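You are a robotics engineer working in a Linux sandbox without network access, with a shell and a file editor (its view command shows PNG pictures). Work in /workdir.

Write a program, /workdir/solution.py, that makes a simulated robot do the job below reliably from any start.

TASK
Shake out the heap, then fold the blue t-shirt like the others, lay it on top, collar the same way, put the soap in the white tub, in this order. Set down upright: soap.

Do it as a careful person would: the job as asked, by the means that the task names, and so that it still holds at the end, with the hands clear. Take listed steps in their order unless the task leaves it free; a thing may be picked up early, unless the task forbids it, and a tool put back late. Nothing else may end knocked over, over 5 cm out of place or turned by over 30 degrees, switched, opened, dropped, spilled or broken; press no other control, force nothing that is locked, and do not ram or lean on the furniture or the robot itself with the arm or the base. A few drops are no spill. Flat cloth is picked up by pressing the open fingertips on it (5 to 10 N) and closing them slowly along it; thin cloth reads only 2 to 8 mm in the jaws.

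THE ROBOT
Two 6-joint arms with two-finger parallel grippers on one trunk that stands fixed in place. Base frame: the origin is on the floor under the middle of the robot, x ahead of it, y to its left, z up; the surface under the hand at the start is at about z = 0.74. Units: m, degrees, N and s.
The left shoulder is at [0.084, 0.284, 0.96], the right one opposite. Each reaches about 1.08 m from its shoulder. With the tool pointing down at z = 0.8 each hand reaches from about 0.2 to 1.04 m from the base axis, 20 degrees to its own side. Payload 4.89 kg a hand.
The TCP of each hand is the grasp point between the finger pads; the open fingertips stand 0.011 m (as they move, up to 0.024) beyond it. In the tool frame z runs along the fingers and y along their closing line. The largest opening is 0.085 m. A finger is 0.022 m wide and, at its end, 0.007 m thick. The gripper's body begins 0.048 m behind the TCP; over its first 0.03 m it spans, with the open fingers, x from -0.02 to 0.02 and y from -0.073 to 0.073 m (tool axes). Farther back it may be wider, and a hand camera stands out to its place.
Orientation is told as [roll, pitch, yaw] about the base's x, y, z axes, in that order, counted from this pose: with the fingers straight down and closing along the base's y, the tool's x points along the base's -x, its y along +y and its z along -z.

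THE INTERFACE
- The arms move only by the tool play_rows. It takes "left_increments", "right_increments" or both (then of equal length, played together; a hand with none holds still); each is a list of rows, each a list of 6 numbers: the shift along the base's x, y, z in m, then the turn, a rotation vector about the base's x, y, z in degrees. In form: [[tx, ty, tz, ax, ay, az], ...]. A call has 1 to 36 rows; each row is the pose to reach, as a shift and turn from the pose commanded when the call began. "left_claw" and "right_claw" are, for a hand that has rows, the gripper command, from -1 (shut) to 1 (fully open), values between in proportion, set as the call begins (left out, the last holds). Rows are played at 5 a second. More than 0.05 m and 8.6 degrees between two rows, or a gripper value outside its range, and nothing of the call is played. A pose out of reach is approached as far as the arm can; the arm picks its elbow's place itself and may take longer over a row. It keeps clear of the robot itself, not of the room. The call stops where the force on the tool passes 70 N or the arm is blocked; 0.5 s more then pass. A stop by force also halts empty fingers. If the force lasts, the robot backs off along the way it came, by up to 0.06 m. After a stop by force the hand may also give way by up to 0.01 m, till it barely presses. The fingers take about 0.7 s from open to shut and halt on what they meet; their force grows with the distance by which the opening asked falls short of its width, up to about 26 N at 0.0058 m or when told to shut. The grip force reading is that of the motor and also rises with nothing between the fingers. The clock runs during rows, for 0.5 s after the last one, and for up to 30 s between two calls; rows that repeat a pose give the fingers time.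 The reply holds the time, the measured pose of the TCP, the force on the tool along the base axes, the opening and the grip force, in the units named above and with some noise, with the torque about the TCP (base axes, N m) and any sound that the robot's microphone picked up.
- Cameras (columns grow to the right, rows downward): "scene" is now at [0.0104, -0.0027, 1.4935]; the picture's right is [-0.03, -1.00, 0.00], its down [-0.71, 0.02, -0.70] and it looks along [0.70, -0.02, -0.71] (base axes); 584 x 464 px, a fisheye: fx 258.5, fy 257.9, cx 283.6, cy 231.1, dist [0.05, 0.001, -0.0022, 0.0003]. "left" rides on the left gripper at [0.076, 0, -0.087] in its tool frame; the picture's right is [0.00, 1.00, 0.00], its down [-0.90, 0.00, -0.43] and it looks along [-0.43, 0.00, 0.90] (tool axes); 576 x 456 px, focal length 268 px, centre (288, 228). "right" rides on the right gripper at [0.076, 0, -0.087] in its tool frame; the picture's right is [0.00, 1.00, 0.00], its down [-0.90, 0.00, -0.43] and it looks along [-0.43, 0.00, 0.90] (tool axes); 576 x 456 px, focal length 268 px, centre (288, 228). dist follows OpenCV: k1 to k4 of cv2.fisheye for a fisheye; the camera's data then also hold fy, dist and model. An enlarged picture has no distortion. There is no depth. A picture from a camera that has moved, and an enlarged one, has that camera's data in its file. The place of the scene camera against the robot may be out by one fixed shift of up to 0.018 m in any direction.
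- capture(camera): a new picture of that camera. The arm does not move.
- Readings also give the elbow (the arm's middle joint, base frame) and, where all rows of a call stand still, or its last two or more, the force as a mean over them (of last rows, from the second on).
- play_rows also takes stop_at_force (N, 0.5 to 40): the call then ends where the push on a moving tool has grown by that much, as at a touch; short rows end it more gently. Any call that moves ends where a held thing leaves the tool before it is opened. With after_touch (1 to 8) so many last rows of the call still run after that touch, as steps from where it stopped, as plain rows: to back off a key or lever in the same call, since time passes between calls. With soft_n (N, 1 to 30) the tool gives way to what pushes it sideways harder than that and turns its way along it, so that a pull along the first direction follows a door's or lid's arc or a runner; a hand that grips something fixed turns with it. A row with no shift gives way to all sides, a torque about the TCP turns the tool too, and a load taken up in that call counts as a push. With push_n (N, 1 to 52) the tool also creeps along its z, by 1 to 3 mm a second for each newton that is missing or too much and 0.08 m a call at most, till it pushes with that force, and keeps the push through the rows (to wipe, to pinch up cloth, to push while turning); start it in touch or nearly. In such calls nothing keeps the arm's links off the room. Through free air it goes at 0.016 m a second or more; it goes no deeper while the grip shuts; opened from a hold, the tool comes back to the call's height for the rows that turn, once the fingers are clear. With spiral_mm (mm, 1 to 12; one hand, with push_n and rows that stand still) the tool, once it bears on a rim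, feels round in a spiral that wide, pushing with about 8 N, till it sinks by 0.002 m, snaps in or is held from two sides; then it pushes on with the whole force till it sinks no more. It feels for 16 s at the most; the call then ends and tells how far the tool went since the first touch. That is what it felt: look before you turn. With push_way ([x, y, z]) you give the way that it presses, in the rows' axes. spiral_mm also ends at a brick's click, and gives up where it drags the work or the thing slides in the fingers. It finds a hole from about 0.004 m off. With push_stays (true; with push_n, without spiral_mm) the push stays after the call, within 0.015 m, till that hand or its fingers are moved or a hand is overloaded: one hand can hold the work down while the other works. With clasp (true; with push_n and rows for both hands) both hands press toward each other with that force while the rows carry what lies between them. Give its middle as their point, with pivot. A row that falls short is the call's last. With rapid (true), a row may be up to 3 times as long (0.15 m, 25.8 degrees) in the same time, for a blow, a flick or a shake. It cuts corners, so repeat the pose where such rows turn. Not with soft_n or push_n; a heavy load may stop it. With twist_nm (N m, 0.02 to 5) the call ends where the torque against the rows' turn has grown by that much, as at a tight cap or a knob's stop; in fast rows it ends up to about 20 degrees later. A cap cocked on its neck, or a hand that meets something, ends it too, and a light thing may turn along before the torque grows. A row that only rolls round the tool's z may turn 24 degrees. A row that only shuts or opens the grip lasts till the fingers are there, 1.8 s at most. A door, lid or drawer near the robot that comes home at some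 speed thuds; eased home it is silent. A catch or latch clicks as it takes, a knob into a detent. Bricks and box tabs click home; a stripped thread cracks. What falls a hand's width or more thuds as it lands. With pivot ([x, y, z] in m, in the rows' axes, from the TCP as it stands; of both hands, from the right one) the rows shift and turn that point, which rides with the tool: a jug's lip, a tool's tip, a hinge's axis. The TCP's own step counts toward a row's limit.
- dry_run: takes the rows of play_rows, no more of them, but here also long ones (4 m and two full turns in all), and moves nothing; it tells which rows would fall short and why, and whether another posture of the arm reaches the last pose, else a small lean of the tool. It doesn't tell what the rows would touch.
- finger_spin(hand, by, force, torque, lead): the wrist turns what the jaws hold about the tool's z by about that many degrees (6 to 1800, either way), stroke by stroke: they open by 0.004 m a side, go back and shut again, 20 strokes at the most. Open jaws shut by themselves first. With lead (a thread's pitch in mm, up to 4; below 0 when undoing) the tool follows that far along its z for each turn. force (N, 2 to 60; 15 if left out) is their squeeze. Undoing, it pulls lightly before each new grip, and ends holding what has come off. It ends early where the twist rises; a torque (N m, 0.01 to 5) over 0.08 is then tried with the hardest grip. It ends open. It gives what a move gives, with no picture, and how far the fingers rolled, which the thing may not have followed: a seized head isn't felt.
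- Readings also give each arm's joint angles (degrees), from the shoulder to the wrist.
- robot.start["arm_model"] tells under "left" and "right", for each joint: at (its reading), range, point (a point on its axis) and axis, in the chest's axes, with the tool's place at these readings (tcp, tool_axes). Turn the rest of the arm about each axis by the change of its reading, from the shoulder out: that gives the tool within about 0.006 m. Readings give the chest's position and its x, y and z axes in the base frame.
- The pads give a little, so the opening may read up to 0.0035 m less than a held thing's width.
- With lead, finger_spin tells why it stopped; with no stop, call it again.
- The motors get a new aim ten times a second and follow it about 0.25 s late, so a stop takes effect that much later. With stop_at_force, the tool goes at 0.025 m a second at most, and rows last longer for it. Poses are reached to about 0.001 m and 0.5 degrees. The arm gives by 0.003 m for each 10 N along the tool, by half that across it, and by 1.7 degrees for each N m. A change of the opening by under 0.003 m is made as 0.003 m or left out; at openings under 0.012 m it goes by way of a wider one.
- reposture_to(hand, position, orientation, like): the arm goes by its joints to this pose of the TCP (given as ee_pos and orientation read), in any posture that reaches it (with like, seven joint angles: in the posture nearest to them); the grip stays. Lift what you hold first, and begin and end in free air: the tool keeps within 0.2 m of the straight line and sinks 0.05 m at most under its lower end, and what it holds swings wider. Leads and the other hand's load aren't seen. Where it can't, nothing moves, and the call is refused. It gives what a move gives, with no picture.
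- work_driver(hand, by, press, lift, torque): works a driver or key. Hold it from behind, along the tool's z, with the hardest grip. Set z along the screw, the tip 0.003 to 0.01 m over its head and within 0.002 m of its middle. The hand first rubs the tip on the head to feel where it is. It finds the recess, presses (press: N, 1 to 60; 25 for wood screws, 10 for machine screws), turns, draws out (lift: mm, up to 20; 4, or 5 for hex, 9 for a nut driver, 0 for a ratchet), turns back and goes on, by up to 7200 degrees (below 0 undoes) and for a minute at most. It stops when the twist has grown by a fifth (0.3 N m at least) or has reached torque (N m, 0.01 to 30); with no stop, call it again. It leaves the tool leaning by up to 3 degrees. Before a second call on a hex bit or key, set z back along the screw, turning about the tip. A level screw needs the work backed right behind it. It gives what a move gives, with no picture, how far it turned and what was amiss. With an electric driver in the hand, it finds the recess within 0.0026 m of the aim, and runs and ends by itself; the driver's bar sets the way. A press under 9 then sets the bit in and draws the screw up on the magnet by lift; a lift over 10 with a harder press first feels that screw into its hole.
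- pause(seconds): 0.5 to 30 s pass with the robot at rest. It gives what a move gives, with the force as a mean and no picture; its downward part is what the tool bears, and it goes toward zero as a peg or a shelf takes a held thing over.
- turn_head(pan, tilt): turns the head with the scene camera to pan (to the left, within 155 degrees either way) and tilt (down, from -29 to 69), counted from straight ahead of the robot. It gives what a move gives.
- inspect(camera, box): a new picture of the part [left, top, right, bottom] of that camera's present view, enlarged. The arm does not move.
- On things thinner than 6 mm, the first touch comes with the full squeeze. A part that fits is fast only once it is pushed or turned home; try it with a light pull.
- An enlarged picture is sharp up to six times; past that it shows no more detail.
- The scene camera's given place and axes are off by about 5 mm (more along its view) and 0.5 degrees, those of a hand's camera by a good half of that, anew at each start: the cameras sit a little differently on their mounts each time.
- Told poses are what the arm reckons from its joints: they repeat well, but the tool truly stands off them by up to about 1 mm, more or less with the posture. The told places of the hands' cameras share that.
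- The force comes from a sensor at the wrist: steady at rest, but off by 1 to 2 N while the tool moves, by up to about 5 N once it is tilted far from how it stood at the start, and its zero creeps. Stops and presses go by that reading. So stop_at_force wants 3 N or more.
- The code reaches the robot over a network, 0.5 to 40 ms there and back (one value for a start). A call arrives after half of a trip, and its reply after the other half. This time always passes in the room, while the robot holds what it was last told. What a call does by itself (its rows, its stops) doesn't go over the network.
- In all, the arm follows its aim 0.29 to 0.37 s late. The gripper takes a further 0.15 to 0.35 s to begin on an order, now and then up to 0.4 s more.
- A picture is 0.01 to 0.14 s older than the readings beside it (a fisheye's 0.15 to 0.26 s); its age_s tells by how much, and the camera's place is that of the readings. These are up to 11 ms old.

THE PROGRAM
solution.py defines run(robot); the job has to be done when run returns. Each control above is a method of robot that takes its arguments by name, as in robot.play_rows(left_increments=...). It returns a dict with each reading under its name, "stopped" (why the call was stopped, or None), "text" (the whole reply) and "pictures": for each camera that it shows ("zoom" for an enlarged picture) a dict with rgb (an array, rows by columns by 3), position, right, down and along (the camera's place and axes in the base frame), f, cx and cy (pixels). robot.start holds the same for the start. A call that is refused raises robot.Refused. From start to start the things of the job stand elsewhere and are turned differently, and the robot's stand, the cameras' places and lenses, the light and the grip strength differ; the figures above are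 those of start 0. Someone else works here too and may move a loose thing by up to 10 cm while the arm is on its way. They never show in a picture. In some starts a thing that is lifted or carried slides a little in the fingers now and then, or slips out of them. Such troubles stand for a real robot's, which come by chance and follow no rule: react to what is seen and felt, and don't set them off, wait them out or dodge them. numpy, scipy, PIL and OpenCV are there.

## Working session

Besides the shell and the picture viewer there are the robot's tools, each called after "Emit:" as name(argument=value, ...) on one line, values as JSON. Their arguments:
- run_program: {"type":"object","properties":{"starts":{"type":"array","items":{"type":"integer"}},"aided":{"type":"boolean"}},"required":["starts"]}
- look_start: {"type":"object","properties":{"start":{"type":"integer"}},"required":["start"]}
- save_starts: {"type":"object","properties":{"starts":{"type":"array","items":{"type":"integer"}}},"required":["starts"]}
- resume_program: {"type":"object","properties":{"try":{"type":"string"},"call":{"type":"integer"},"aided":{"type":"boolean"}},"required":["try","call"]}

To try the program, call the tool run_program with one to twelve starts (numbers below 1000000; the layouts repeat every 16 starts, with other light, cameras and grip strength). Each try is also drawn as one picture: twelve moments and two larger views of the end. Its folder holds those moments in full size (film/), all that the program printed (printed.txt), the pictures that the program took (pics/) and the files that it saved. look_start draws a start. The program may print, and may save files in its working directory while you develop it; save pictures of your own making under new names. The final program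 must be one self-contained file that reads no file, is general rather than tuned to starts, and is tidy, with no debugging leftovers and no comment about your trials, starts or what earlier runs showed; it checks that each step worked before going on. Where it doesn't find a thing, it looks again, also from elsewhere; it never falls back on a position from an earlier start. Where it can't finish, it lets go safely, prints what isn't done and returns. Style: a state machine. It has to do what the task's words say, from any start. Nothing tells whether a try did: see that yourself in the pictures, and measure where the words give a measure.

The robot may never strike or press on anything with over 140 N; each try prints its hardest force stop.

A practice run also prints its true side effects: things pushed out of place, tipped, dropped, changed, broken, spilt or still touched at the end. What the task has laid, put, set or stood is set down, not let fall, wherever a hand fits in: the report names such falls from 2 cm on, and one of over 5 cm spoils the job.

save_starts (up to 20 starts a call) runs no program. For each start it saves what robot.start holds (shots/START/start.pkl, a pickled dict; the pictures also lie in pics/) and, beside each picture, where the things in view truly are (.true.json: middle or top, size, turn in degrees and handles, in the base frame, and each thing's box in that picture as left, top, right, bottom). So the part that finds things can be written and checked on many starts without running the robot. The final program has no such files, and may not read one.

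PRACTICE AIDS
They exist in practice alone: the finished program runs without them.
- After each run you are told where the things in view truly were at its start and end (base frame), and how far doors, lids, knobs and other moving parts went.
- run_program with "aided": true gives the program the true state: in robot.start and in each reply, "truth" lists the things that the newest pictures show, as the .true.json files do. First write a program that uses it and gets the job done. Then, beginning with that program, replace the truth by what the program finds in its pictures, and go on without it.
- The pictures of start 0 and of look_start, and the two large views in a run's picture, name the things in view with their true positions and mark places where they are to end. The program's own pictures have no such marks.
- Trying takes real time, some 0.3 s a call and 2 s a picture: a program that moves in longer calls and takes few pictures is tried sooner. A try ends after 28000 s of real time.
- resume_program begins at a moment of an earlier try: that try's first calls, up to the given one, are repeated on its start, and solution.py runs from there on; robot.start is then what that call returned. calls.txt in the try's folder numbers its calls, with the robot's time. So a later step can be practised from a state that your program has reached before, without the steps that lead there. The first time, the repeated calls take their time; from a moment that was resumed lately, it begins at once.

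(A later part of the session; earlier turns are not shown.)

```bash
cd /workdir; for s in 300 301 303 306 305 311; do echo == $s; grep -v "^  #\|^STATE" runs/041_start$s/log.txt | sort | uniq -c | cut -c1-200; done; grep "^  #" runs/041_start306/log.txt | sed -n 4,16p | cut -c1-200
```

```text
== 300
      1 END real 214
      1 Not done: put the soap in the tub
      5 move_soap: the soap cannot be carried upright
== 301
      1 END real 173
      1 Not done: put the soap in the tub
      5 move_soap: the soap cannot be carried upright
== 303
      1 END real 146
      1 Not done: put the soap in the tub
      4 move_soap: the soap cannot be carried upright
      1 move_soap: the soap is no longer where it was
== 306
      1 END real 130
      1 Not done: put the soap in the tub
      3 move_soap: the soap cannot be carried upright
      2 move_soap: the soap is no longer where it was
== 305
      1 END real 95
== 311
      1 END real 76
  #9 t11 l(0.823 0.293 0.280|-90 -0 0) F0,-0,-0 o85.3 r(0.479 -0.701 0.400|90 -0 0) F0,-0,-0 o85.3
  #11 t13 l(0.882 0.315 0.117|-59 0 0) F0,-0,0 o70.4 r(0.481 -0.700 0.400|90 0 0) F0,-0,0 o70.4
  #13 t14 l(0.882 0.315 0.074|-60 0 0) F0,-0,-0 o70.4
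  #14 t17 l(0.882 0.315 0.017|-60 -0 0) F-0,-0,0 o70.4
  #15 t19 l(0.882 0.315 0.017|-60 -0 0) F0,-0,0 o30.0
  #16 t20 l(0.882 0.315 0.017|-60 -0 0) F0,-0,1 o30.0 stopped in row 3 (left hand): the force on the tool changed by as much as was asked; the commanded pose now lies on the row's line, as far along a
  #17 t22 l(0.882 0.315 0.017|-60 -0 0) F-0,-0,0 o55.2
  #18 t24 l(0.882 0.315 0.117|-60 -0 -0) F0,0,-0 o55.2
  #19 t27 l(0.480 0.700 0.400|-90 0 -0) F1,-0,-0 o85.3 r(0.640 -0.359 0.420|90 0 0) F0,0,0 o85.3
  #21 t29 l(0.823 0.294 0.280|-90 -0 -0) F0,-0,0 o85.3 r(0.480 -0.700 0.400|90 -0 0) F0,0,-0 o85.3
  #23 t32 l(0.883 0.316 0.118|-61 0 0) F0,-0,-0 o70.0 r(0.480 -0.700 0.400|90 -0 0) F-0,0,-0 o70.4
  #25 t33 l(0.884 0.315 0.073|-61 0 0) F1,-1,0 o70.0
  #26 t36 l(0.884 0.316 0.018|-60 0 0) F1,-0,-0 o70.0
```

```bash
cd /workdir; ls; ls dev/parts; wc -l dev/parts/*; cat dev/build.py; cat dev/parts/10_geometry.py dev/parts/20_body.py
```

```text
dev
pics
runs
shots
solution.py
start0
10_geometry.py
20_body.py
30_sight.py
40_shirt.py
50_work.py
60_job.py
70_fold.py
80_soap.py
90_run.py
  170 dev/parts/10_geometry.py
  162 dev/parts/20_body.py
  200 dev/parts/30_sight.py
  167 dev/parts/40_shirt.py
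  191 dev/parts/50_work.py
  226 dev/parts/60_job.py
  193 dev/parts/70_fold.py
   96 dev/parts/80_soap.py
    2 dev/parts/90_run.py
 1407 total
import sys,glob
# build.py [final] : parts -> dev/sol.py ; solution.py = sol (+ dev tail unless final)
src=''.join(open(f).read() for f in sorted(glob.glob('/workdir/dev/parts/[1-9]*.py'))).rstrip()+'\n'
open('/workdir/dev/sol.py','w').write(src)
if 'final' in sys.argv: open('/workdir/solution.py','w').write(src)
else:
    tail=open('/workdir/dev/tail.py').read()
    for a in sys.argv[1:]: tail+='\n'+open(f'/workdir/dev/{a}.py').read()
    open('/workdir/solution.py','w').write(src+'\n\n'+tail)
"""Shake out the blue t-shirt, fold it, lay it on the pile and put the soap in the white tub.

Places are in the base frame (m, degrees); a height is counted from the table top.
A hand's pose is [x, y, height, yaw, lean x, lean y]: where its shut fingertips are,
its turn about the fingers, and how far and which way the fingers point off plumb.
"""
from contextlib import suppress
from dataclasses import dataclass, replace
from functools import cache, partial
from itertools import product, takewhile

import cv2
import numpy as np
from scipy.ndimage import gaussian_filter1d, map_coordinates, maximum_filter1d
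from scipy.optimize import least_squares

HANDS = ("left", "right")
SIDE = {"left": 1, "right": -1}
OTHER = {"left": "right", "right": "left"}
TABLE_Z = 0.74
TABLE_DEPTH = 0.7
TABLE_PLAN = ((0.75, 0.05), (0.45, 0.8))      # middle and half size of the area that the table can stand in
UP = np.array([0.0, 0.0, 1.0])
AHEAD = np.array([1.0, 0.0])

TIP = 0.024                                   # shut fingertips beyond the TCP
WIDE = 0.085                                  # largest opening
EMPTY = 0.0009                                # shut jaws that read less hold nothing
OUTWARD_YAW = {"left": -90, "right": 90}      # jaws closing along x, camera outward
MIDDLE_YAW = {"left": -16, "right": 35}       # middle of the wrist's range
ARM_GAP = 0.04                                # least room planned between the two arms
CLEAR = 0.11                                  # height at which fingertips pass over everything

SHIRT_LENGTH, HEM_WIDTH, NECK_WIDTH, SHIRT_AREA = 0.488, 0.315, 0.11, 0.181
COLLAR_LINE = ((0, 0.02, 0.04, 0.055, 0.07, 0.15),          # offset from the neck's middle
               (0.013, 0.012, 0.007, 0, 0.012, 0.043))      # how far the outline lies below the collar's tips
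SUN_DEPTH = 0.143                             # from the collar's tips to the middle of the print


class Trouble(Exception):
    """A step did not go as planned."""


# ---------------------------------------------------------------- geometry

def length(v):
    return np.linalg.norm(v, axis=-1)


def unit(v):
    v = np.asarray(v, float)
    return v / (length(v)[..., None] + 1e-12)


def perp(v):
    """The vector turned a quarter turn to the left."""
    return np.stack([-v[..., 1], v[..., 0]], -1)


def heading(degrees):
    return np.stack([np.cos(np.radians(degrees)), np.sin(np.radians(degrees))], -1)


def angle_of(v):
    return np.degrees(np.arctan2(v[..., 1], v[..., 0]))


def wrap(degrees, period=360):
    return (degrees + period / 2) % period - period / 2


def turn_to_level(left, right):
    """The turn that brings two places level with each other, the first on the left."""
    return wrap(90 - angle_of(left - right))


def at(xy, height):
    return np.array([xy[0], xy[1], TABLE_Z + height])


def spin(x, y, z):
    """The matrix of a rotation vector in degrees."""
    return cv2.Rodrigues(np.radians([x, y, z], dtype=float))[0]


def spin_vector(matrix):
    return np.degrees(cv2.Rodrigues(matrix)[0].ravel())


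def pose(xy, height, yaw, lean=(0, 0)):
    return np.array([xy[0], xy[1], height, yaw, lean[0], lean[1]], float)


def raised(p, height):
    return pose(p, height, p[3], p[4:])


def shifted(p, by, rise=0.0):
    return pose(p[:2] + by, p[2] + rise, p[3], p[4:])


def backed(p, by):
    """The pose drawn back along the fingers."""
    back = by * rotation(p)[:, 2]
    return shifted(p, back[:2], back[2])


def arc(start, goal, height, end, lean):
    """Poses that turn pinched cloth over onto the goal; the fingers end pointing back at the crease."""
    step = goal - start[:2]
    return [pose(start[:2] + step * (t + np.sin(np.pi * t / 2) ** 2) / 2, height * np.sin(np.pi * t) + end * t,
                 start[3], (1 - t) * start[4:] - t * lean * unit(step)) for t in np.linspace(0, 1, 7)[1:]]


def rotation(p):
    return spin(p[5], -p[4], 0) @ spin(0, 0, p[3])


def tool(p):
    """The TCP and the rotation of a pose."""
    turn = rotation(p)
    return at(p, p[2]) + TIP * turn[:, 2], turn


def hand_points(p, opening):
    """Outermost points of the fingers, the gripper, its camera and the wrist, as x, y, height."""
    slabs = [(-0.011, 0.011, opening / 2 + 0.007, 0.013 * (opening / WIDE) ** 2.3),
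             (-0.018, 0.018, opening / 4 + 0.045, 0.055),
             (-0.02, 0.02, 0.073, 0.075),
             (-0.1, 0.04, 0.028, 0.095),
             (-0.1, 0.04, 0.04, 0.135),
             (-0.055, 0.055, 0.055, 0.21)]
    points = [(x, y, z) for back, front, half, z in slabs for x in (back, front) for y in np.linspace(-half, half, 5)]
    return p[:3] + np.array(points) @ rotation(p).T


@dataclass
class Box:
    """An upright box on the table; its length runs along its yaw."""
    size: tuple
    foot: float = 0.0
    centre: np.ndarray = None
    yaw: float = 0.0

    @property
    def top(self):
        return self.foot + self.size[2]

    @property
    def axes(self):
        return heading(np.array([self.yaw, self.yaw + 90]))

    def corners(self):
        signs = np.array([(1, 1), (-1, 1), (-1, -1), (1, -1)])
        return self.centre + signs * self.size[:2] / 2 @ self.axes

    def distance(self, points):
        """How far each of the points (x, y, height) is outside; below zero inside."""
        flat = np.abs((points[:, :2] - self.centre) @ self.axes.T) - np.array(self.size[:2]) / 2
        out = np.c_[flat, points[:, 2] - self.top]
        return length(np.maximum(out, 0)) + np.minimum(out.max(1), 0)


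TRAY = Box((0.30, 0.26, 0.012))
PILE = Box((0.24, 0.21, 0.015), foot=0.03)
TUB = Box((0.30, 0.23, 0.075))
DISH = Box((0.12, 0.07, 0.004))
SOAP = Box((0.09, 0.03, 0.056), foot=0.004)


# ---------------------------------------------------------------- the robot

class Arm:
    """Reach and outline of one arm, from the robot's own model."""

    def __init__(self, model, chest):
        joints = np.array(model["point"]) + chest
        axis = unit(model["axis"][1])
        fingers = np.array(model["tool_axes"][2])
        hand = np.array(model["tcp"]) + chest - joints[5]
        self.base = joints[0]
        self.upper, self.fore = (length(v - (v @ axis) * axis)
                                 for v in (joints[3] - joints[1], joints[4] - joints[3]))
        self.offset = (joints[5] - joints[0]) @ axis
        self.hand = hand @ fingers
        self.link = length(hand - self.hand * fingers)

    def wrist(self, p):
        """The forearm's end, the two wrist bends and the TCP, seen from the shoulder."""
        tcp, turn = tool(p)
        x, y, z = turn[:, 2]
        outer = tcp + self.hand * turn[:, 2] - self.base
        pan = np.arctan2(outer[1], outer[0]) - np.arcsin(np.clip(self.offset / np.hypot(*outer[:2]), -1, 1))
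        s, c = np.sin(pan), np.cos(pan)
        inner = outer - self.link * unit([c * z, s * z, -c * x - s * y])
        normal = np.array([-s, c, 0])
        return inner - (inner @ normal) * normal, inner, outer, tcp - self.base

    def slack(self, p):
        """How much reach is left at this pose."""
        return self.upper + self.fore - length(self.wrist(p)[0])

    def nearest(self, y):
        """The least x at which the hand can work at table height without the arm meeting the body."""
        return max(0.27, self.base[0] + np.sqrt(max(0.0, 0.31 ** 2 - (y - self.base[1]) ** 2)))

    def fit(self, p):
        """The same fingertip place, with the fingers leaning outward as far as the reach asks."""
        step = np.r_[0, 0, 0, 0, 2 * unit(p[:2] - self.base[:2])]
        slack = self.slack(p)
        while slack < 0.01 and length(p[4:]) < 62:
            better = self.slack(p + step)
            if better <= slack:
                break
            p, slack = p + step, better
        return p

    def balls(self, p):
        """Balls that together fill the links and the hand, as x, y, z, radius."""
        fore, inner, outer, tcp = self.wrist(p)
        way, aside, turn = unit(fore), unit(inner - fore), rotation(p)
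        span = min(length(fore), self.upper + self.fore - 1e-4)
        along = (self.upper ** 2 - self.fore ** 2 + span ** 2) / (2 * span)
        elbow = along * way + np.sqrt(self.upper ** 2 - along ** 2) * unit(UP - way * way[2])
        links = [(0.137 * aside, elbow + 0.137 * aside, 0.062), (elbow + 0.18 * aside, elbow, 0.058),
                 (elbow, fore, 0.041), (fore, inner, 0.04), (inner + 0.04 * unit(inner - outer), outer, 0.04),
                 (outer + 0.04 * turn[:, 2], tcp, 0.035), (tcp + turn @ (0, -0.06, 0.08), tcp + turn @ (0, 0.06, 0.08), 0.015),
                 (tcp + turn @ (-0.09, 0, 0.11), tcp + turn @ (0, 0, 0.11), 0.012)]
        return np.concatenate([np.linspace([*a + self.base, r], [*b + self.base, r], 2 + int(length(b - a) / 0.04))
                               for a, b, r in links])


def room_between(a, b):
    return (length(a[:, None, :3] - b[:, :3]) - a[:, None, 3] - b[:, 3]).min()


class Body:
    """Moves the hands through poses and takes pictures."""

    def __init__(self, robot):
        self.robot = robot
        self.now = dict(robot.start)
        chest = np.array(robot.start["chest position"])
        self.arms = {h: Arm(robot.start["arm_model"][h], chest) for h in HANDS}

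    def call(self, name, **arguments):
        try:
            reply = getattr(self.robot, name)(**arguments)
        except self.robot.Refused as refusal:
            raise Trouble(f"{name} was refused: {refusal}") from None
        self.now.update(reply)
        return reply

    def opening(self, hand):
        return self.now[hand + "_opening"]

    def push(self, hand):
        """How hard the hand bears down."""
        return self.now[hand + "_wrist_force"][2]

    def pose(self, hand):
        roll, pitch, yaw = self.now[hand + "_orientation"]
        turn = spin(0, 0, yaw) @ spin(0, pitch, 0) @ spin(roll, 0, 0)
        fingers = -turn[:, 2]
        lean = unit(fingers[:2]) * np.degrees(np.arccos(np.clip(-fingers[2], -1, 1)))
        yaw = angle_of((spin(-lean[1], lean[0], 0) @ turn)[:2, 0])
        tip = self.now[hand + "_ee_pos"] + TIP * fingers
        return pose(tip, tip[2] - TABLE_Z, MIDDLE_YAW[hand] + wrap(yaw - MIDDLE_YAW[hand]), lean)

    def gap(self, poses):
        """The room between the arms; a hand without a pose stays where it is."""
        return room_between(*(self.arms[h].balls(poses[h] if h in poses else self.pose(h)) for h in HANDS))

    def rows(self, paths, speed):
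        """The poses of the hands, five a second, through the waypoints of their paths."""
        def between(a, b, pace):
            step = b - a
            far = (length(step[:, :3]) + TIP * np.radians(length(step[:, 4:]))).max()
            count = max(far / (0.199 * pace), length(step[:, 3:]).max() / (33 * max(pace, 0.25)), 0.5)
            return np.linspace(a, b, int(np.ceil(count)) + 1)[1:]

        count = max(map(len, paths.values()))
        keys = np.stack([[self.pose(h), *path, *path[-1:] * (count - len(path))] for h, path in paths.items()], 1)
        rows = [keys[0]]
        for a, b, pace in zip(keys, keys[1:], np.broadcast_to(speed, count)):
            for row in between(a, b, pace):
                fitted = np.array([self.arms[h].fit(p) for h, p in zip(paths, row)])
                rows.extend(between(rows[-1], fitted, 0.25 if pace <= 0.25 else 0.75))
        return np.array(rows)

    def move(self, paths, speed=0.25, opening=None, rest=0, **options):
        """Plays the hands' paths together. Returns whether the touch that was asked for ended them."""
        rows = self.rows(paths, speed)
        rows = np.concatenate([rows, *[rows[-1:]] * rest])
        if np.max(speed) > 0.25:
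            options["rapid"] = True
        for first in range(0, len(rows) - 1, 36):
            arguments = dict(options)
            for k, hand in enumerate(paths):
                origin, turn = tool(rows[first, k])
                arguments[hand + "_increments"] = [np.r_[p - origin, spin_vector(r @ turn.T)].tolist()
                                                   for p, r in map(tool, rows[first + 1:first + 37, k])]
                if first == 0 and opening is not None:
                    arguments[hand + "_claw"] = 2 * opening / WIDE - 1
            reply = self.call("play_rows", **arguments)
            if reply["stopped"] and "stop_at_force" in options and "arm" not in reply["stopped"]:
                return True
            if reply["stopped"] or any("out of reach" in key for key in reply):
                raise Trouble(f"a move ended early: {reply['stopped'] or 'out of reach'}")
        return False

    def stay(self, hands, rows=1, opening=None, **options):
        """Holds the hands in place, to work the jaws or to press."""
        for hand in hands:
            options[hand + "_increments"] = [[0.0] * 6] * rows
            if opening is not None:
                options[hand + "_claw"] = 2 * opening / WIDE - 1
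        self.call("play_rows", **options)

    def capture(self, camera):
        return self.call("capture", camera=camera)["pictures"][camera]

    def enlarge(self, camera, picture, centre, half):
        """A close picture of the stretch of table around a place, framed in a plain one."""
        corners = [at(centre + np.multiply(half, signs), h) for signs in product((-1, 1), repeat=2) for h in (0, 0.06)]
        pixels = project(picture, np.array(corners))
        limit = np.array(picture["rgb"].shape[1::-1])
        low = np.clip(pixels.min(0), 0, limit - 40)
        high = np.clip(pixels.max(0), low + 40, limit)
        return self.call("inspect", camera=camera, box=[int(v) for v in (*low, *high)])["pictures"]["zoom"]
```

```bash
cd /workdir; cat dev/parts/80_soap.py dev/parts/90_run.py; cat dev/x11.py
```

```text
    # ------------------------------------------------------------ the soap

    def see_soap(self, place):
        """The soap as a hand's camera sees it from above and aside of that place; or None."""
        hand = "left" if place[1] > self.lane - 0.02 else "right"
        for shift in ((-0.06, 0.0), (0.0, SIDE[hand] * 0.04)):
            self.travel({hand: self.overlook(hand, place + shift, 0.28), OTHER[hand]: self.away(OTHER[hand])})
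            soap = View(self.body.capture(hand), place, (0.17, 0.17), grain=0.001).find_soap(self.edge)
            if soap:
                return soap
        return None

    def find_soap(self):
        soap = self.see_soap(self.soap.centre)
        if soap:
            return soap
        for outline in [o for view in self.look_around() for o in view.soap_outlines(self.edge)][:3]:
            soap = self.see_soap(outline.mean(0))
            if soap:
                return soap
        raise Trouble("the soap is not in view")

    def find_tub(self):
        self.travel({"left": self.away("left"), "right": self.parked("right")})
        tub = View(self.body.capture("right"), self.tub.centre, (0.32, 0.32), grain=0.003).find_tub()
        tub = tub or next(filter(None, (view.find_tub() for view in self.look_around())), None)
        if tub is None:
            raise Trouble("the white tub is not in view")
        return tub

    def check_soap(self):
        self.tub = self.find_tub()
        self.soap = self.find_soap()
        self.choose_lane()
        if self.tub.distance(np.c_[self.soap.corners(), np.zeros(4) - 1]).max() < -0.015:
            self.steps_done = 4
            return None
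        return self.move_soap

    def move_soap(self):
        """Carries the soap into the tub, or as far as the middle of the table for the other hand to take it on."""
        body, soap = self.body, self.soap
        grip = Grip(soap.centre, soap.axes[1], 0, slew=0, floor=0.026)
        options = [(cost + 5 * (h == "left"), h, p) for h in HANDS for cost, p in self.pinch_poses(h, grip, 0.07, self.obstacles()[:-2])]
        if not options:
            raise Trouble("the soap cannot be reached")
        _, hand, p = min(options, key=lambda option: option[0])
        self.travel({hand: backed(p, 0.1), OTHER[hand]: self.away(OTHER[hand])}, 0.07)
        seen = View(body.capture(hand), soap.centre, (0.1, 0.1), grain=0.001).find_soap(self.edge)
        if seen is None or length(seen.centre - soap.centre) > 0.012 or abs(wrap(seen.yaw - soap.yaw, 180)) > 12:
            raise Trouble("the soap is no longer where it was")
        body.move({hand: [backed(p, 0.055)]}, 0.2)
        if body.move({hand: [p]}, 0.08, stop_at_force=4):
            body.move({hand: [backed(p, 0.1)]}, 0.12)
            raise Trouble("a finger came down on something")
        body.stay([hand], 1, 0.0)
        try:
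            if abs(body.opening(hand) - SOAP.size[1]) > 0.006:
                raise Trouble("the hand does not hold the soap")
            self.carry_soap(hand, body.pose(hand))
        finally:
            self.soap = replace(soap, centre=body.pose(hand)[:2])
            self.set_down(hand)

    def soap_goal(self, hand, held, *places):
        """The hand's pose, turned least, with the soap upright at the first of these places that it reaches; or None."""
        for place, turn in product(places, sorted(range(-180, 181, 15), key=abs)):
            p = pose(place, held[2], held[3] + turn, length(held[4:]) * heading(angle_of(held[4:]) + turn))
            if abs(p[3] - MIDDLE_YAW[hand]) < 150 and self.body.arms[hand].slack(p) > 0.015:
                return p
        return None

    def carry_soap(self, hand, held):
        """Takes the soap over the tub's rim and down inside; where that cannot be done, to the middle of the table."""
        low, over, tub = 0.018, TUB.top + 0.035, self.tub
        gate = self.soap_goal(hand, held, *(self.spot(depth) for depth in np.arange(held[0] - self.edge, 0, -0.03)))
        relay = self.soap_goal(hand, held, *(self.spot(depth) for depth in (0.25, 0.2, 0.15)))
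        if gate is None or relay is None:
            raise Trouble("the soap cannot be carried upright")
        goal = self.soap_goal(hand, held, *(tub.centre + shift * unit(gate[:2] - tub.centre) for shift in (0, 0.03)))
        self.carry([{hand: shifted(p, 0, low)} for p in (held, gate)], [0.08, 0.15])
        if goal is not None:
            self.carry([{hand: shifted(p, 0, over)} for p in (gate, gate, goal)], 0.15)
            self.body.move({hand: [shifted(goal, 0, low)]}, 0.1, stop_at_force=4)
            if self.body.pose(hand)[2] < goal[2] + TUB.top / 2:
                return
            self.carry([{hand: shifted(p, 0, over)} for p in (goal, goal, relay)], 0.15)
        self.carry([{hand: shifted(relay, 0, low)}], 0.15)

    def set_down(self, hand):
        """Lowers what the hand holds till it stands, lets go and rises."""
        body = self.body
        if body.opening(hand) > 0.016:
            body.move({hand: [raised(body.pose(hand), 0.004)]}, 0.02, stop_at_force=4)
        body.stay([hand], 1, min(body.opening(hand) + 0.025, WIDE))
        body.move({hand: [backed(body.pose(hand), 0.1)]}, 0.12)
def run(robot):
    Job(robot).run()
def main(robot):
    job = Job(robot); job.MOST_ACTIONS = 8; job.MOST_TROUBLES = 5
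    job.survey(); job.steps_done = 3
    spot = job.spot
    job.spot = lambda depth, aside=0.0: spot(max(depth, min(0.47, 0.93 - job.edge)), aside)
    go(job, job.check_soap)
```

```bash
cd /workdir; cat dev/parts/30_sight.py dev/parts/40_shirt.py
```

```text
# ---------------------------------------------------------------- seeing

def project(picture, points):
    """The pixels at which points of the base frame appear."""
    offset = points - np.array(picture["position"])
    x, y, z = (offset @ np.array(picture[axis]) for axis in ("right", "down", "along"))
    if picture.get("model") == "fisheye":
        radius = np.hypot(x, y) + 1e-12
        angle = np.arctan2(radius, z)
        scale = angle * np.polyval([*picture["dist"][::-1], 1], angle ** 2) / radius
    else:
        scale = 1 / np.maximum(z, 1e-3)
    return np.stack([picture["cx"] + picture["f"] * scale * x,
                     picture["cy"] + picture.get("fy", picture["f"]) * scale * y], -1)


def opened(mask, size):
    return cv2.morphologyEx(mask.astype(np.uint8), cv2.MORPH_OPEN, np.ones((size, size), np.uint8))


def area_of(outline):
    """Signed: positive for an outline that runs anticlockwise."""
    return (perp(outline) * np.roll(outline, -1, 0)).sum() / 2


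def hull_of(points):
    return cv2.convexHull(points.astype(np.float32))[:, 0]


def square_up(outline, model):
    """The box around a roughly rectangular outline, turned as its four sides are on the mean."""
    yaw = cv2.minAreaRect(outline.astype(np.float32))[2]
    for _ in range(2):
        slants = []
        for way in heading(yaw + np.arange(0, 360, 90)):
            out, along = (outline - outline.mean(0)) @ way, (outline - outline.mean(0)) @ perp(way)
            side = (out > 0) & (np.abs(along) < 0.33 * np.ptp(along))
            slants.append(np.polyfit(along[side], out[side], 1)[0] if side.sum() > 5 else 0)
        yaw -= np.degrees(np.mean(slants))
    axes = heading(np.array([yaw, yaw + 90]))
    low, high = np.percentile(outline @ axes.T, [1, 99], axis=0)
    return replace(model, size=(*(high - low), model.size[2]), centre=(low + high) / 2 @ axes, yaw=yaw)


def turned_to(box, yaw):
    """The same box, told from the side that faces most nearly that way."""
    quarters = round(wrap(yaw - box.yaw) / 90)
    size = (box.size[1], box.size[0], box.size[2]) if quarters % 2 else box.size
    return replace(box, size=size, yaw=yaw + wrap(box.yaw - yaw, 90))


def collar_zone(box):
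    """Places where the collar seam of a folded shirt runs if the box's yaw points to the collar."""
    grid = np.array(list(product(np.arange(0.016, 0.075, 0.001), np.arange(-0.045, 0.046, 0.003))))
    return box.centre + np.c_[box.size[0] / 2 - grid[:, 0], grid[:, 1]] @ box.axes


class View:
    """A picture redrawn as a plan of a stretch of the table, with its colours sorted."""

    def __init__(self, picture, centre, half, height=0.004, grain=0.0015):
        self.eye = np.array(picture["position"]) - at((0, 0), 0)
        self.corner, self.height, self.grain = np.add(centre, half), height, grain
        rows, columns = np.indices(np.round(2 * np.array(half) / grain).astype(int))
        self.xy = self.corner - grain * np.stack([rows, columns], -1)
        pixels = project(picture, np.dstack([self.xy, np.full(rows.shape, TABLE_Z + height)])).astype(np.float32)
        self.rgb = cv2.remap(picture["rgb"], pixels, None, cv2.INTER_LINEAR)
        self.seen = ((pixels > 1) & (pixels < np.array(picture["rgb"].shape[1::-1]) - 2)).all(-1)
        r, g, b = cv2.split(np.log(cv2.GaussianBlur(self.rgb.astype(np.float32), (0, 0), 0.8) + 4))
        red, yellow = r - g, g - b
        self.seams = cv2.GaussianBlur(g, (0, 0), 0.003 / grain) - g
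        lit = self.seen & (np.maximum(r, b) > np.log(28))
        glaring = r > np.log(235)
        woody = lit & (red < 0.4) & (yellow < 0.75)
        plain = woody & (red > 0.09) & (yellow > 0.3) & (g > np.log(60))
        wood_red, wood_yellow, wood_light = (np.median(c[plain]) if plain.mean() > 0.03 else usual
                                             for c, usual in ((red, 0.2), (yellow, 0.45), (g, 5.0)))
        cool = lit & (red + yellow < -0.3)
        bright = lit & (g > wood_light - 0.9)
        tinted = yellow > np.where(glaring, 0.3, 0.55) * wood_yellow
        self.blue = cool & (yellow < 0.25 * (red + yellow))
        self.teal = cool & ~self.blue
        self.red = lit & (red > np.where(glaring, 0.25, 0.4)) & (yellow < 0.55 * red)
        self.yellowness = np.where(lit & (red > -0.06), yellow - red - wood_yellow + wood_red, 0)
        self.yellow = self.yellowness > 0.17
        self.white = bright & (np.abs(red - 0.02) < 0.13) & (yellow > -0.1) & ~tinted
        self.wood = woody & tinted & (glaring | (red > max(0.03, wood_red - 0.13))) & ~self.yellow & ~self.red

    def cells(self, xy):
        """Row and column of places."""
        return (self.corner - xy) / self.grain

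    def sample(self, layer, xy):
        return map_coordinates(layer.astype(np.float32), np.moveaxis(self.cells(xy), -1, 0), order=1)

    def inside(self, outline):
        mask = np.zeros(self.seen.shape, np.uint8)
        cv2.fillPoly(mask, [np.round(self.cells(outline)[:, ::-1]).astype(np.int32)], 1)
        return mask > 0

    def blobs(self, mask, least):
        """The outlines of the patches of at least that area, anticlockwise, the largest first."""
        contours, _ = cv2.findContours(opened(mask, 2 if self.grain > 0.002 else 3), cv2.RETR_EXTERNAL,
                                       cv2.CHAIN_APPROX_NONE)
        outlines = [self.corner - self.grain * c[:, 0, ::-1] for c in contours if len(c) > 8]
        outlines = [o if area_of(o) > 0 else o[::-1] for o in outlines]
        return sorted((o for o in outlines if area_of(o) >= least), key=area_of, reverse=True)

    def shadow(self, xy, height):
        """Where places at that height show in this plan."""
        return self.eye[:2] + (xy - self.eye[:2]) * (self.eye[2] - self.height) / (self.eye[2] - height)

    def beside(self, mask, outline):
        """Which points of an outline have that colour close by."""
        reach = 2 * round(0.012 / self.grain) + 1
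        return self.sample(cv2.dilate(opened(mask, 2), np.ones((reach, reach), np.uint8)), outline) > 0.5

    def fit_box(self, edge, model, taper=0.0):
        """The box whose silhouette passes best through the edge points, and the misfit."""
        points = edge[::max(1, len(edge) // 120)]

        def misfit(v):
            box = replace(model, centre=v[:2], yaw=v[2])
            top = box.corners()
            foot = top + taper * unit(box.centre - top)
            top, foot = self.shadow(top, box.top), self.shadow(foot, box.foot)
            ways = np.r_[box.axes, perp(unit(top - foot))]
            ways = np.r_[ways, -ways].T
            return (points @ ways - (np.r_[top, foot] @ ways).max(0)).max(1)

        middle = (edge.min(0) + edge.max(0)) / 2
        guess = 2 * middle - self.shadow(middle, (model.foot + model.top) / 2)
        starts = sorted((np.r_[guess, yaw] for yaw in range(-90, 90, 15)), key=lambda v: np.abs(misfit(v)).mean())
        fit = min((least_squares(misfit, v, loss="soft_l1", f_scale=0.002, x_scale=[0.01, 0.01, 5], max_nfev=25)
                   for v in starts[:3]), key=lambda f: f.cost)
        return replace(model, centre=fit.x[:2], yaw=wrap(fit.x[2], 180)), np.abs(fit.fun).mean()

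    def best_box(self, edges, model, tolerance, taper=0.0):
        enough = 0.9 * sum(model.size[:2]) / self.grain
        fits = [self.fit_box(edge, model, taper) for edge in edges[:6] if len(edge) > enough]
        box, misfit = min(fits, key=lambda f: f[1], default=(None, np.inf))
        return box if misfit < tolerance else None

    def lifted(self, outline, height):
        """Where an outline of this plan truly is if it lies at that height."""
        return self.eye[:2] + (outline - self.eye[:2]) * (self.eye[2] - height) / (self.eye[2] - self.height)

    def stitching(self, xy):
        """How strongly dark seam lines show around these places."""
        return np.percentile(self.sample(self.seams, xy), 96)

    def find_pile(self):
        """The red top shirt, known by the teal tray around it; its yaw points to its collar."""
        for top in self.blobs(self.red, 0.03):
            box = square_up(self.lifted(top, PILE.foot), PILE)
            whole = np.abs(np.sort(box.size[:2]) - np.sort(PILE.size[:2])).max() < 0.035
            if whole and self.beside(self.teal, top + 0.008 * unit(top - top.mean(0))).mean() > 0.25:
                sides = [turned_to(box, box.yaw + turn) for turn in (0, 90, 180, 270)]
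                best = max(sides, key=lambda side: self.stitching(self.shadow(collar_zone(side), PILE.top)))
                return replace(best, yaw=wrap(best.yaw))
        return None

    def find_shirt(self):
        patches = self.blobs(self.blue, 0.008)
        return Shirt(self, patches[0]) if patches else None

    def find_tub(self):
        wood = np.concatenate([np.empty((0, 2)), *self.blobs(self.wood, 0.02)])
        if not len(wood):
            return None
        table = self.inside(hull_of(wood))
        pale = self.white | self.seen & ~self.wood & ~self.blue & ~self.teal & ~self.red & (self.rgb[..., 1] > 50)
        outlines = self.blobs(opened(pale & table, round(0.02 / self.grain)), 0.035)
        return self.best_box([o[self.beside(self.wood, o)] for o in outlines], TUB, 0.009, taper=0.02)

    def soap_outlines(self, beyond, level=0.17):
        """Yellow patches of the soap's size on the table and off the shirt, whose print is yellow too."""
        mask = (self.yellowness > level) & (self.xy[..., 0] > beyond)
        for outline in self.blobs(self.blue, 0.01)[:1]:
            mask &= ~self.inside(outline)
        size = 2 * round(0.003 / self.grain) + 1
        mask = cv2.morphologyEx(mask.astype(np.uint8), cv2.MORPH_CLOSE, np.ones((size, size), np.uint8))
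        hulls = [self.inside(hull_of(o)) for o in self.blobs(mask, 0.0016) if area_of(o) < 0.016]
        return [self.blobs(hull, 0)[0] for hull in hulls]

    def find_soap(self, beyond, tolerance=0.004):
        outlines = [o for level in (0.11, 0.17, 0.26) for o in self.soap_outlines(beyond, level)[:2]]
        return self.best_box(outlines, SOAP, tolerance)

    def find_table_edge(self, beyond):
        """The x of the table's near edge: where the wood ends, short of a place known to be on it."""
        wood = self.wood.astype(np.float32)
        bare = (self.seen & ~self.wood & ~self.blue & ~self.teal & ~self.red).astype(np.float32)
        band = max(2, round(0.015 / self.grain))
        score = [(wood[k - band:k].mean(0) * bare[k:k + band].mean(0)).mean() for k in range(band, len(wood) - band)]
        x = self.xy[band:len(wood) - band, 0, 0] + self.grain / 2
        score = np.where(x < beyond, score, 0)
        return x[score.argmax()] if score.max() > 0.15 else None


@dataclass
class Frame:
    """Places on a garment: how far up from an origin, and how far to the left of it."""
    origin: np.ndarray
    up: np.ndarray

    @property
    def left(self):
        return perp(self.up)

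    def place(self, up, left):
        return self.origin + up * self.up + left * self.left

    def measure(self, xy):
        return (xy - self.origin) @ self.up, (xy - self.origin) @ self.left

    def span(self, outline, height):
        """Where the outline's right and left sides are at that height."""
        up, left = self.measure(outline)
        band = left[np.abs(up - height) < 0.008]
        return (band.min(), band.max()) if len(band) else (0.0, 0.0)

    def reach(self, outline, offset):
        """Where the outline's lower and upper ends are at that offset from the middle."""
        return Frame(self.origin, -self.left).span(outline, -offset)


@dataclass
class Hem:
    corners: np.ndarray     # as they follow each other anticlockwise round the shirt
    frame: Frame            # from the hem's middle toward the neck
    is_open: bool           # the body lies at its full width behind it


@dataclass
class Collar:
    tips: np.ndarray        # indices into the outline, anticlockwise
    frame: Frame            # from between the tips toward the hem


@dataclass
class Packet:
    box: Box                # through the straight part of each edge; its yaw points to the collar
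    outline: np.ndarray
    sticks_out: float       # the most that the outline goes beyond the box
    sun: np.ndarray         # middle of the print on the chest, or None

    @property
    def frame(self):
        return Frame(self.box.centre, self.box.axes[0])

    def flaws(self, model, slack):
        """What keeps it from being folded like the model; the limits grow with the slack."""
        size = np.array(self.box.size[:2])
        up, left = (np.inf, np.inf) if self.sun is None else self.frame.measure(self.sun)
        measures = {"size": (np.abs(size - 0.003 - model.size[:2]).max(), 0.02),
                    "sticking out": (self.sticks_out, 0.014),
                    "squareness": (1 - area_of(self.outline) / size.prod(), 0.07),
                    "collar to the side": (abs(left), 0.017),
                    "collar off the edge": (abs(size[0] / 2 - up - SUN_DEPTH), 0.018)}
        return [name for name, (value, limit) in measures.items() if value > limit * slack]


class Shirt:
    """The blue shirt's outline in a view, and what can be told from it."""
    STEP = 0.002

    def __init__(self, view, blue):
        self.view = view
        hull = view.inside(hull_of(blue))
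        _, patch = cv2.connectedComponents(opened(view.yellow | view.white, 5))
        printed = (patch > 0) & (np.bincount(patch.ravel(), hull.ravel()) > 0.6 * np.bincount(patch.ravel()))[patch]
        cloth = view.inside(blue) | (hull & (view.blue | printed))
        cloth = cv2.morphologyEx(cloth.astype(np.uint8), cv2.MORPH_CLOSE, np.ones((3, 3), np.uint8))
        line = gaussian_filter1d(view.blobs(cloth, 0.004)[0], 1.2, axis=0, mode="wrap")
        run = np.r_[0, np.cumsum(length(np.roll(line, -1, 0) - line))]
        marks = np.arange(0, run[-1], self.STEP)
        self.outline = np.stack([np.interp(marks, run[:-1], c, period=run[-1]) for c in line.T], 1)
        self.mask = view.inside(self.outline)
        self.points = view.xy[self.mask]
        self.shows_print = (self.mask & printed).sum() * view.grain ** 2 > 0.0004
        index = np.arange(len(self.outline))
        self.sharpness = wrap(angle_of(self.point(index + 14) - self.outline)
                              - angle_of(self.outline - self.point(index - 14)))
        self.corners = index[self.sharpness >= np.maximum(maximum_filter1d(self.sharpness, 21, mode="wrap"), 35)]

    def point(self, index):
        return self.outline[index % len(self.outline)]

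    def inward(self, place, radius=0.04):
        """The way into the cloth from a place on its outline."""
        distance = length(self.points - place)
        return unit(self.points[distance < distance.min() + radius].mean(0) - place)

    def end(self, way):
        """The corner that sticks out farthest that way."""
        return self.outline[(self.outline @ way + 0.0003 * np.clip(self.sharpness, 0, 110)).argmax()]

    def partner(self, corner):
        """The corner, about a hem's length from this one, that is freest to be pinched; or None."""
        def merit(k):
            crowd = (length(self.points - self.outline[k]) < 0.05).sum() * self.view.grain ** 2 / (np.pi * 0.05 ** 2)
            return -crowd - abs(length(self.outline[k] - corner) - 0.32)

        near = [k for k in self.corners if 0.27 < length(self.outline[k] - corner) < 0.43]
        return self.outline[max(near, key=merit)] if near else None

    def stitching(self, index):
        """How strongly a seam line runs beside that stretch of the outline."""
        inward = perp(unit(self.point(index + 7) - self.point(index - 7)))
        depths = np.array([np.linspace(d - slant, d + slant, len(index))
                           for d in np.arange(0.009, 0.028, 0.001) for slant in np.arange(-0.006, 0.007, 0.002)])
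        return np.median(self.view.sample(self.view.seams, self.point(index) + depths[..., None] * inward), 1).max()

    def hem(self):
        """The hem, if both its corners show: a straight, stitched edge of the right length."""
        found = []
        for first, last in product(self.corners, repeat=2):
            a, b = self.outline[first], self.outline[last]
            index = first + np.arange(8, (last - first) % len(self.outline) - 8)
            frame = Frame((a + b) / 2, perp(unit(b - a)))
            if not 0.26 < length(b - a) < 0.36 or np.abs(frame.measure(self.point(index))[0]).max() > 0.022:
                continue
            sides = np.array([frame.span(self.outline, height) for height in (0.05, 0.1, 0.15, 0.2)])
            is_open = np.abs(np.abs(sides) - HEM_WIDTH / 2).max() < 0.04 and frame.reach(self.outline, 0)[1] > 0.3
            found.append((self.stitching(index) + 0.015 * is_open, Hem(np.array([a, b]), frame, is_open)))
        merit, hem = max(found, key=lambda f: f[0], default=(0, None))
        return hem if merit > 0.022 else None

    def collars(self, shoulder):
        """Shallow notches between two tips, with that much of sloping shoulder on both sides; the best first."""
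        found, beyond = [], round(shoulder / self.STEP)
        for first, last in product(self.corners, repeat=2):
            last += len(self.outline) * (last < first)
            a, b = self.point(first), self.point(last)
            if abs(length(b - a) - NECK_WIDTH) > 0.02 or (last - first) * self.STEP > 1.3 * NECK_WIDTH:
                continue
            frame = Frame((a + b) / 2, perp(unit(b - a)))
            depth, aside = frame.measure(self.point(np.arange(first - beyond, last + beyond + 1)))
            misfit = np.abs(depth - np.interp(np.abs(aside), *COLLAR_LINE)).mean()
            if depth[len(depth) // 2] > 0.002 and misfit < 0.007:
                found.append((misfit, Collar(np.array([first, last]), frame)))
        return [collar for _, collar in sorted(found, key=lambda f: f[0])]

    def middle(self):
        """The place that is deepest inside the outline."""
        depth = cv2.distanceTransform(np.pad(self.mask, 1).astype(np.uint8), cv2.DIST_L2, 3)[1:-1, 1:-1]
        return self.view.xy[np.unravel_index(depth.argmax(), depth.shape)]

    def packet(self, yaw, height):
        """The shirt taken as a folded one that lies at that height with its collar about that way."""
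        outline = self.view.lifted(self.outline, height)
        box = turned_to(square_up(outline, PILE), yaw)
        up, left = Frame(box.centre, box.axes[0]).measure(outline)
        edges, extremes = [], []
        for out, along, size in ((up, left, box.size[1]), (left, up, box.size[0])):
            for sign in (1, -1):
                side = sign * out[(sign * out > 0) & (np.abs(along) < 0.42 * size)]
                edges.append(np.percentile(side, 60) if len(side) else 0)
                extremes.append((sign * out).max())
        far, near, left, right = edges
        box = replace(box, size=(far + near, left + right, PILE.size[2]),
                      centre=box.centre + np.array([far - near, left - right]) / 2 @ box.axes)
        suns = self.view.blobs(self.view.yellow & self.mask, 0.001)
        sun = self.view.lifted(suns[0].mean(0), height + 0.018) if suns else None
        return Packet(box, outline, np.subtract(extremes, edges).max(), sun)
```

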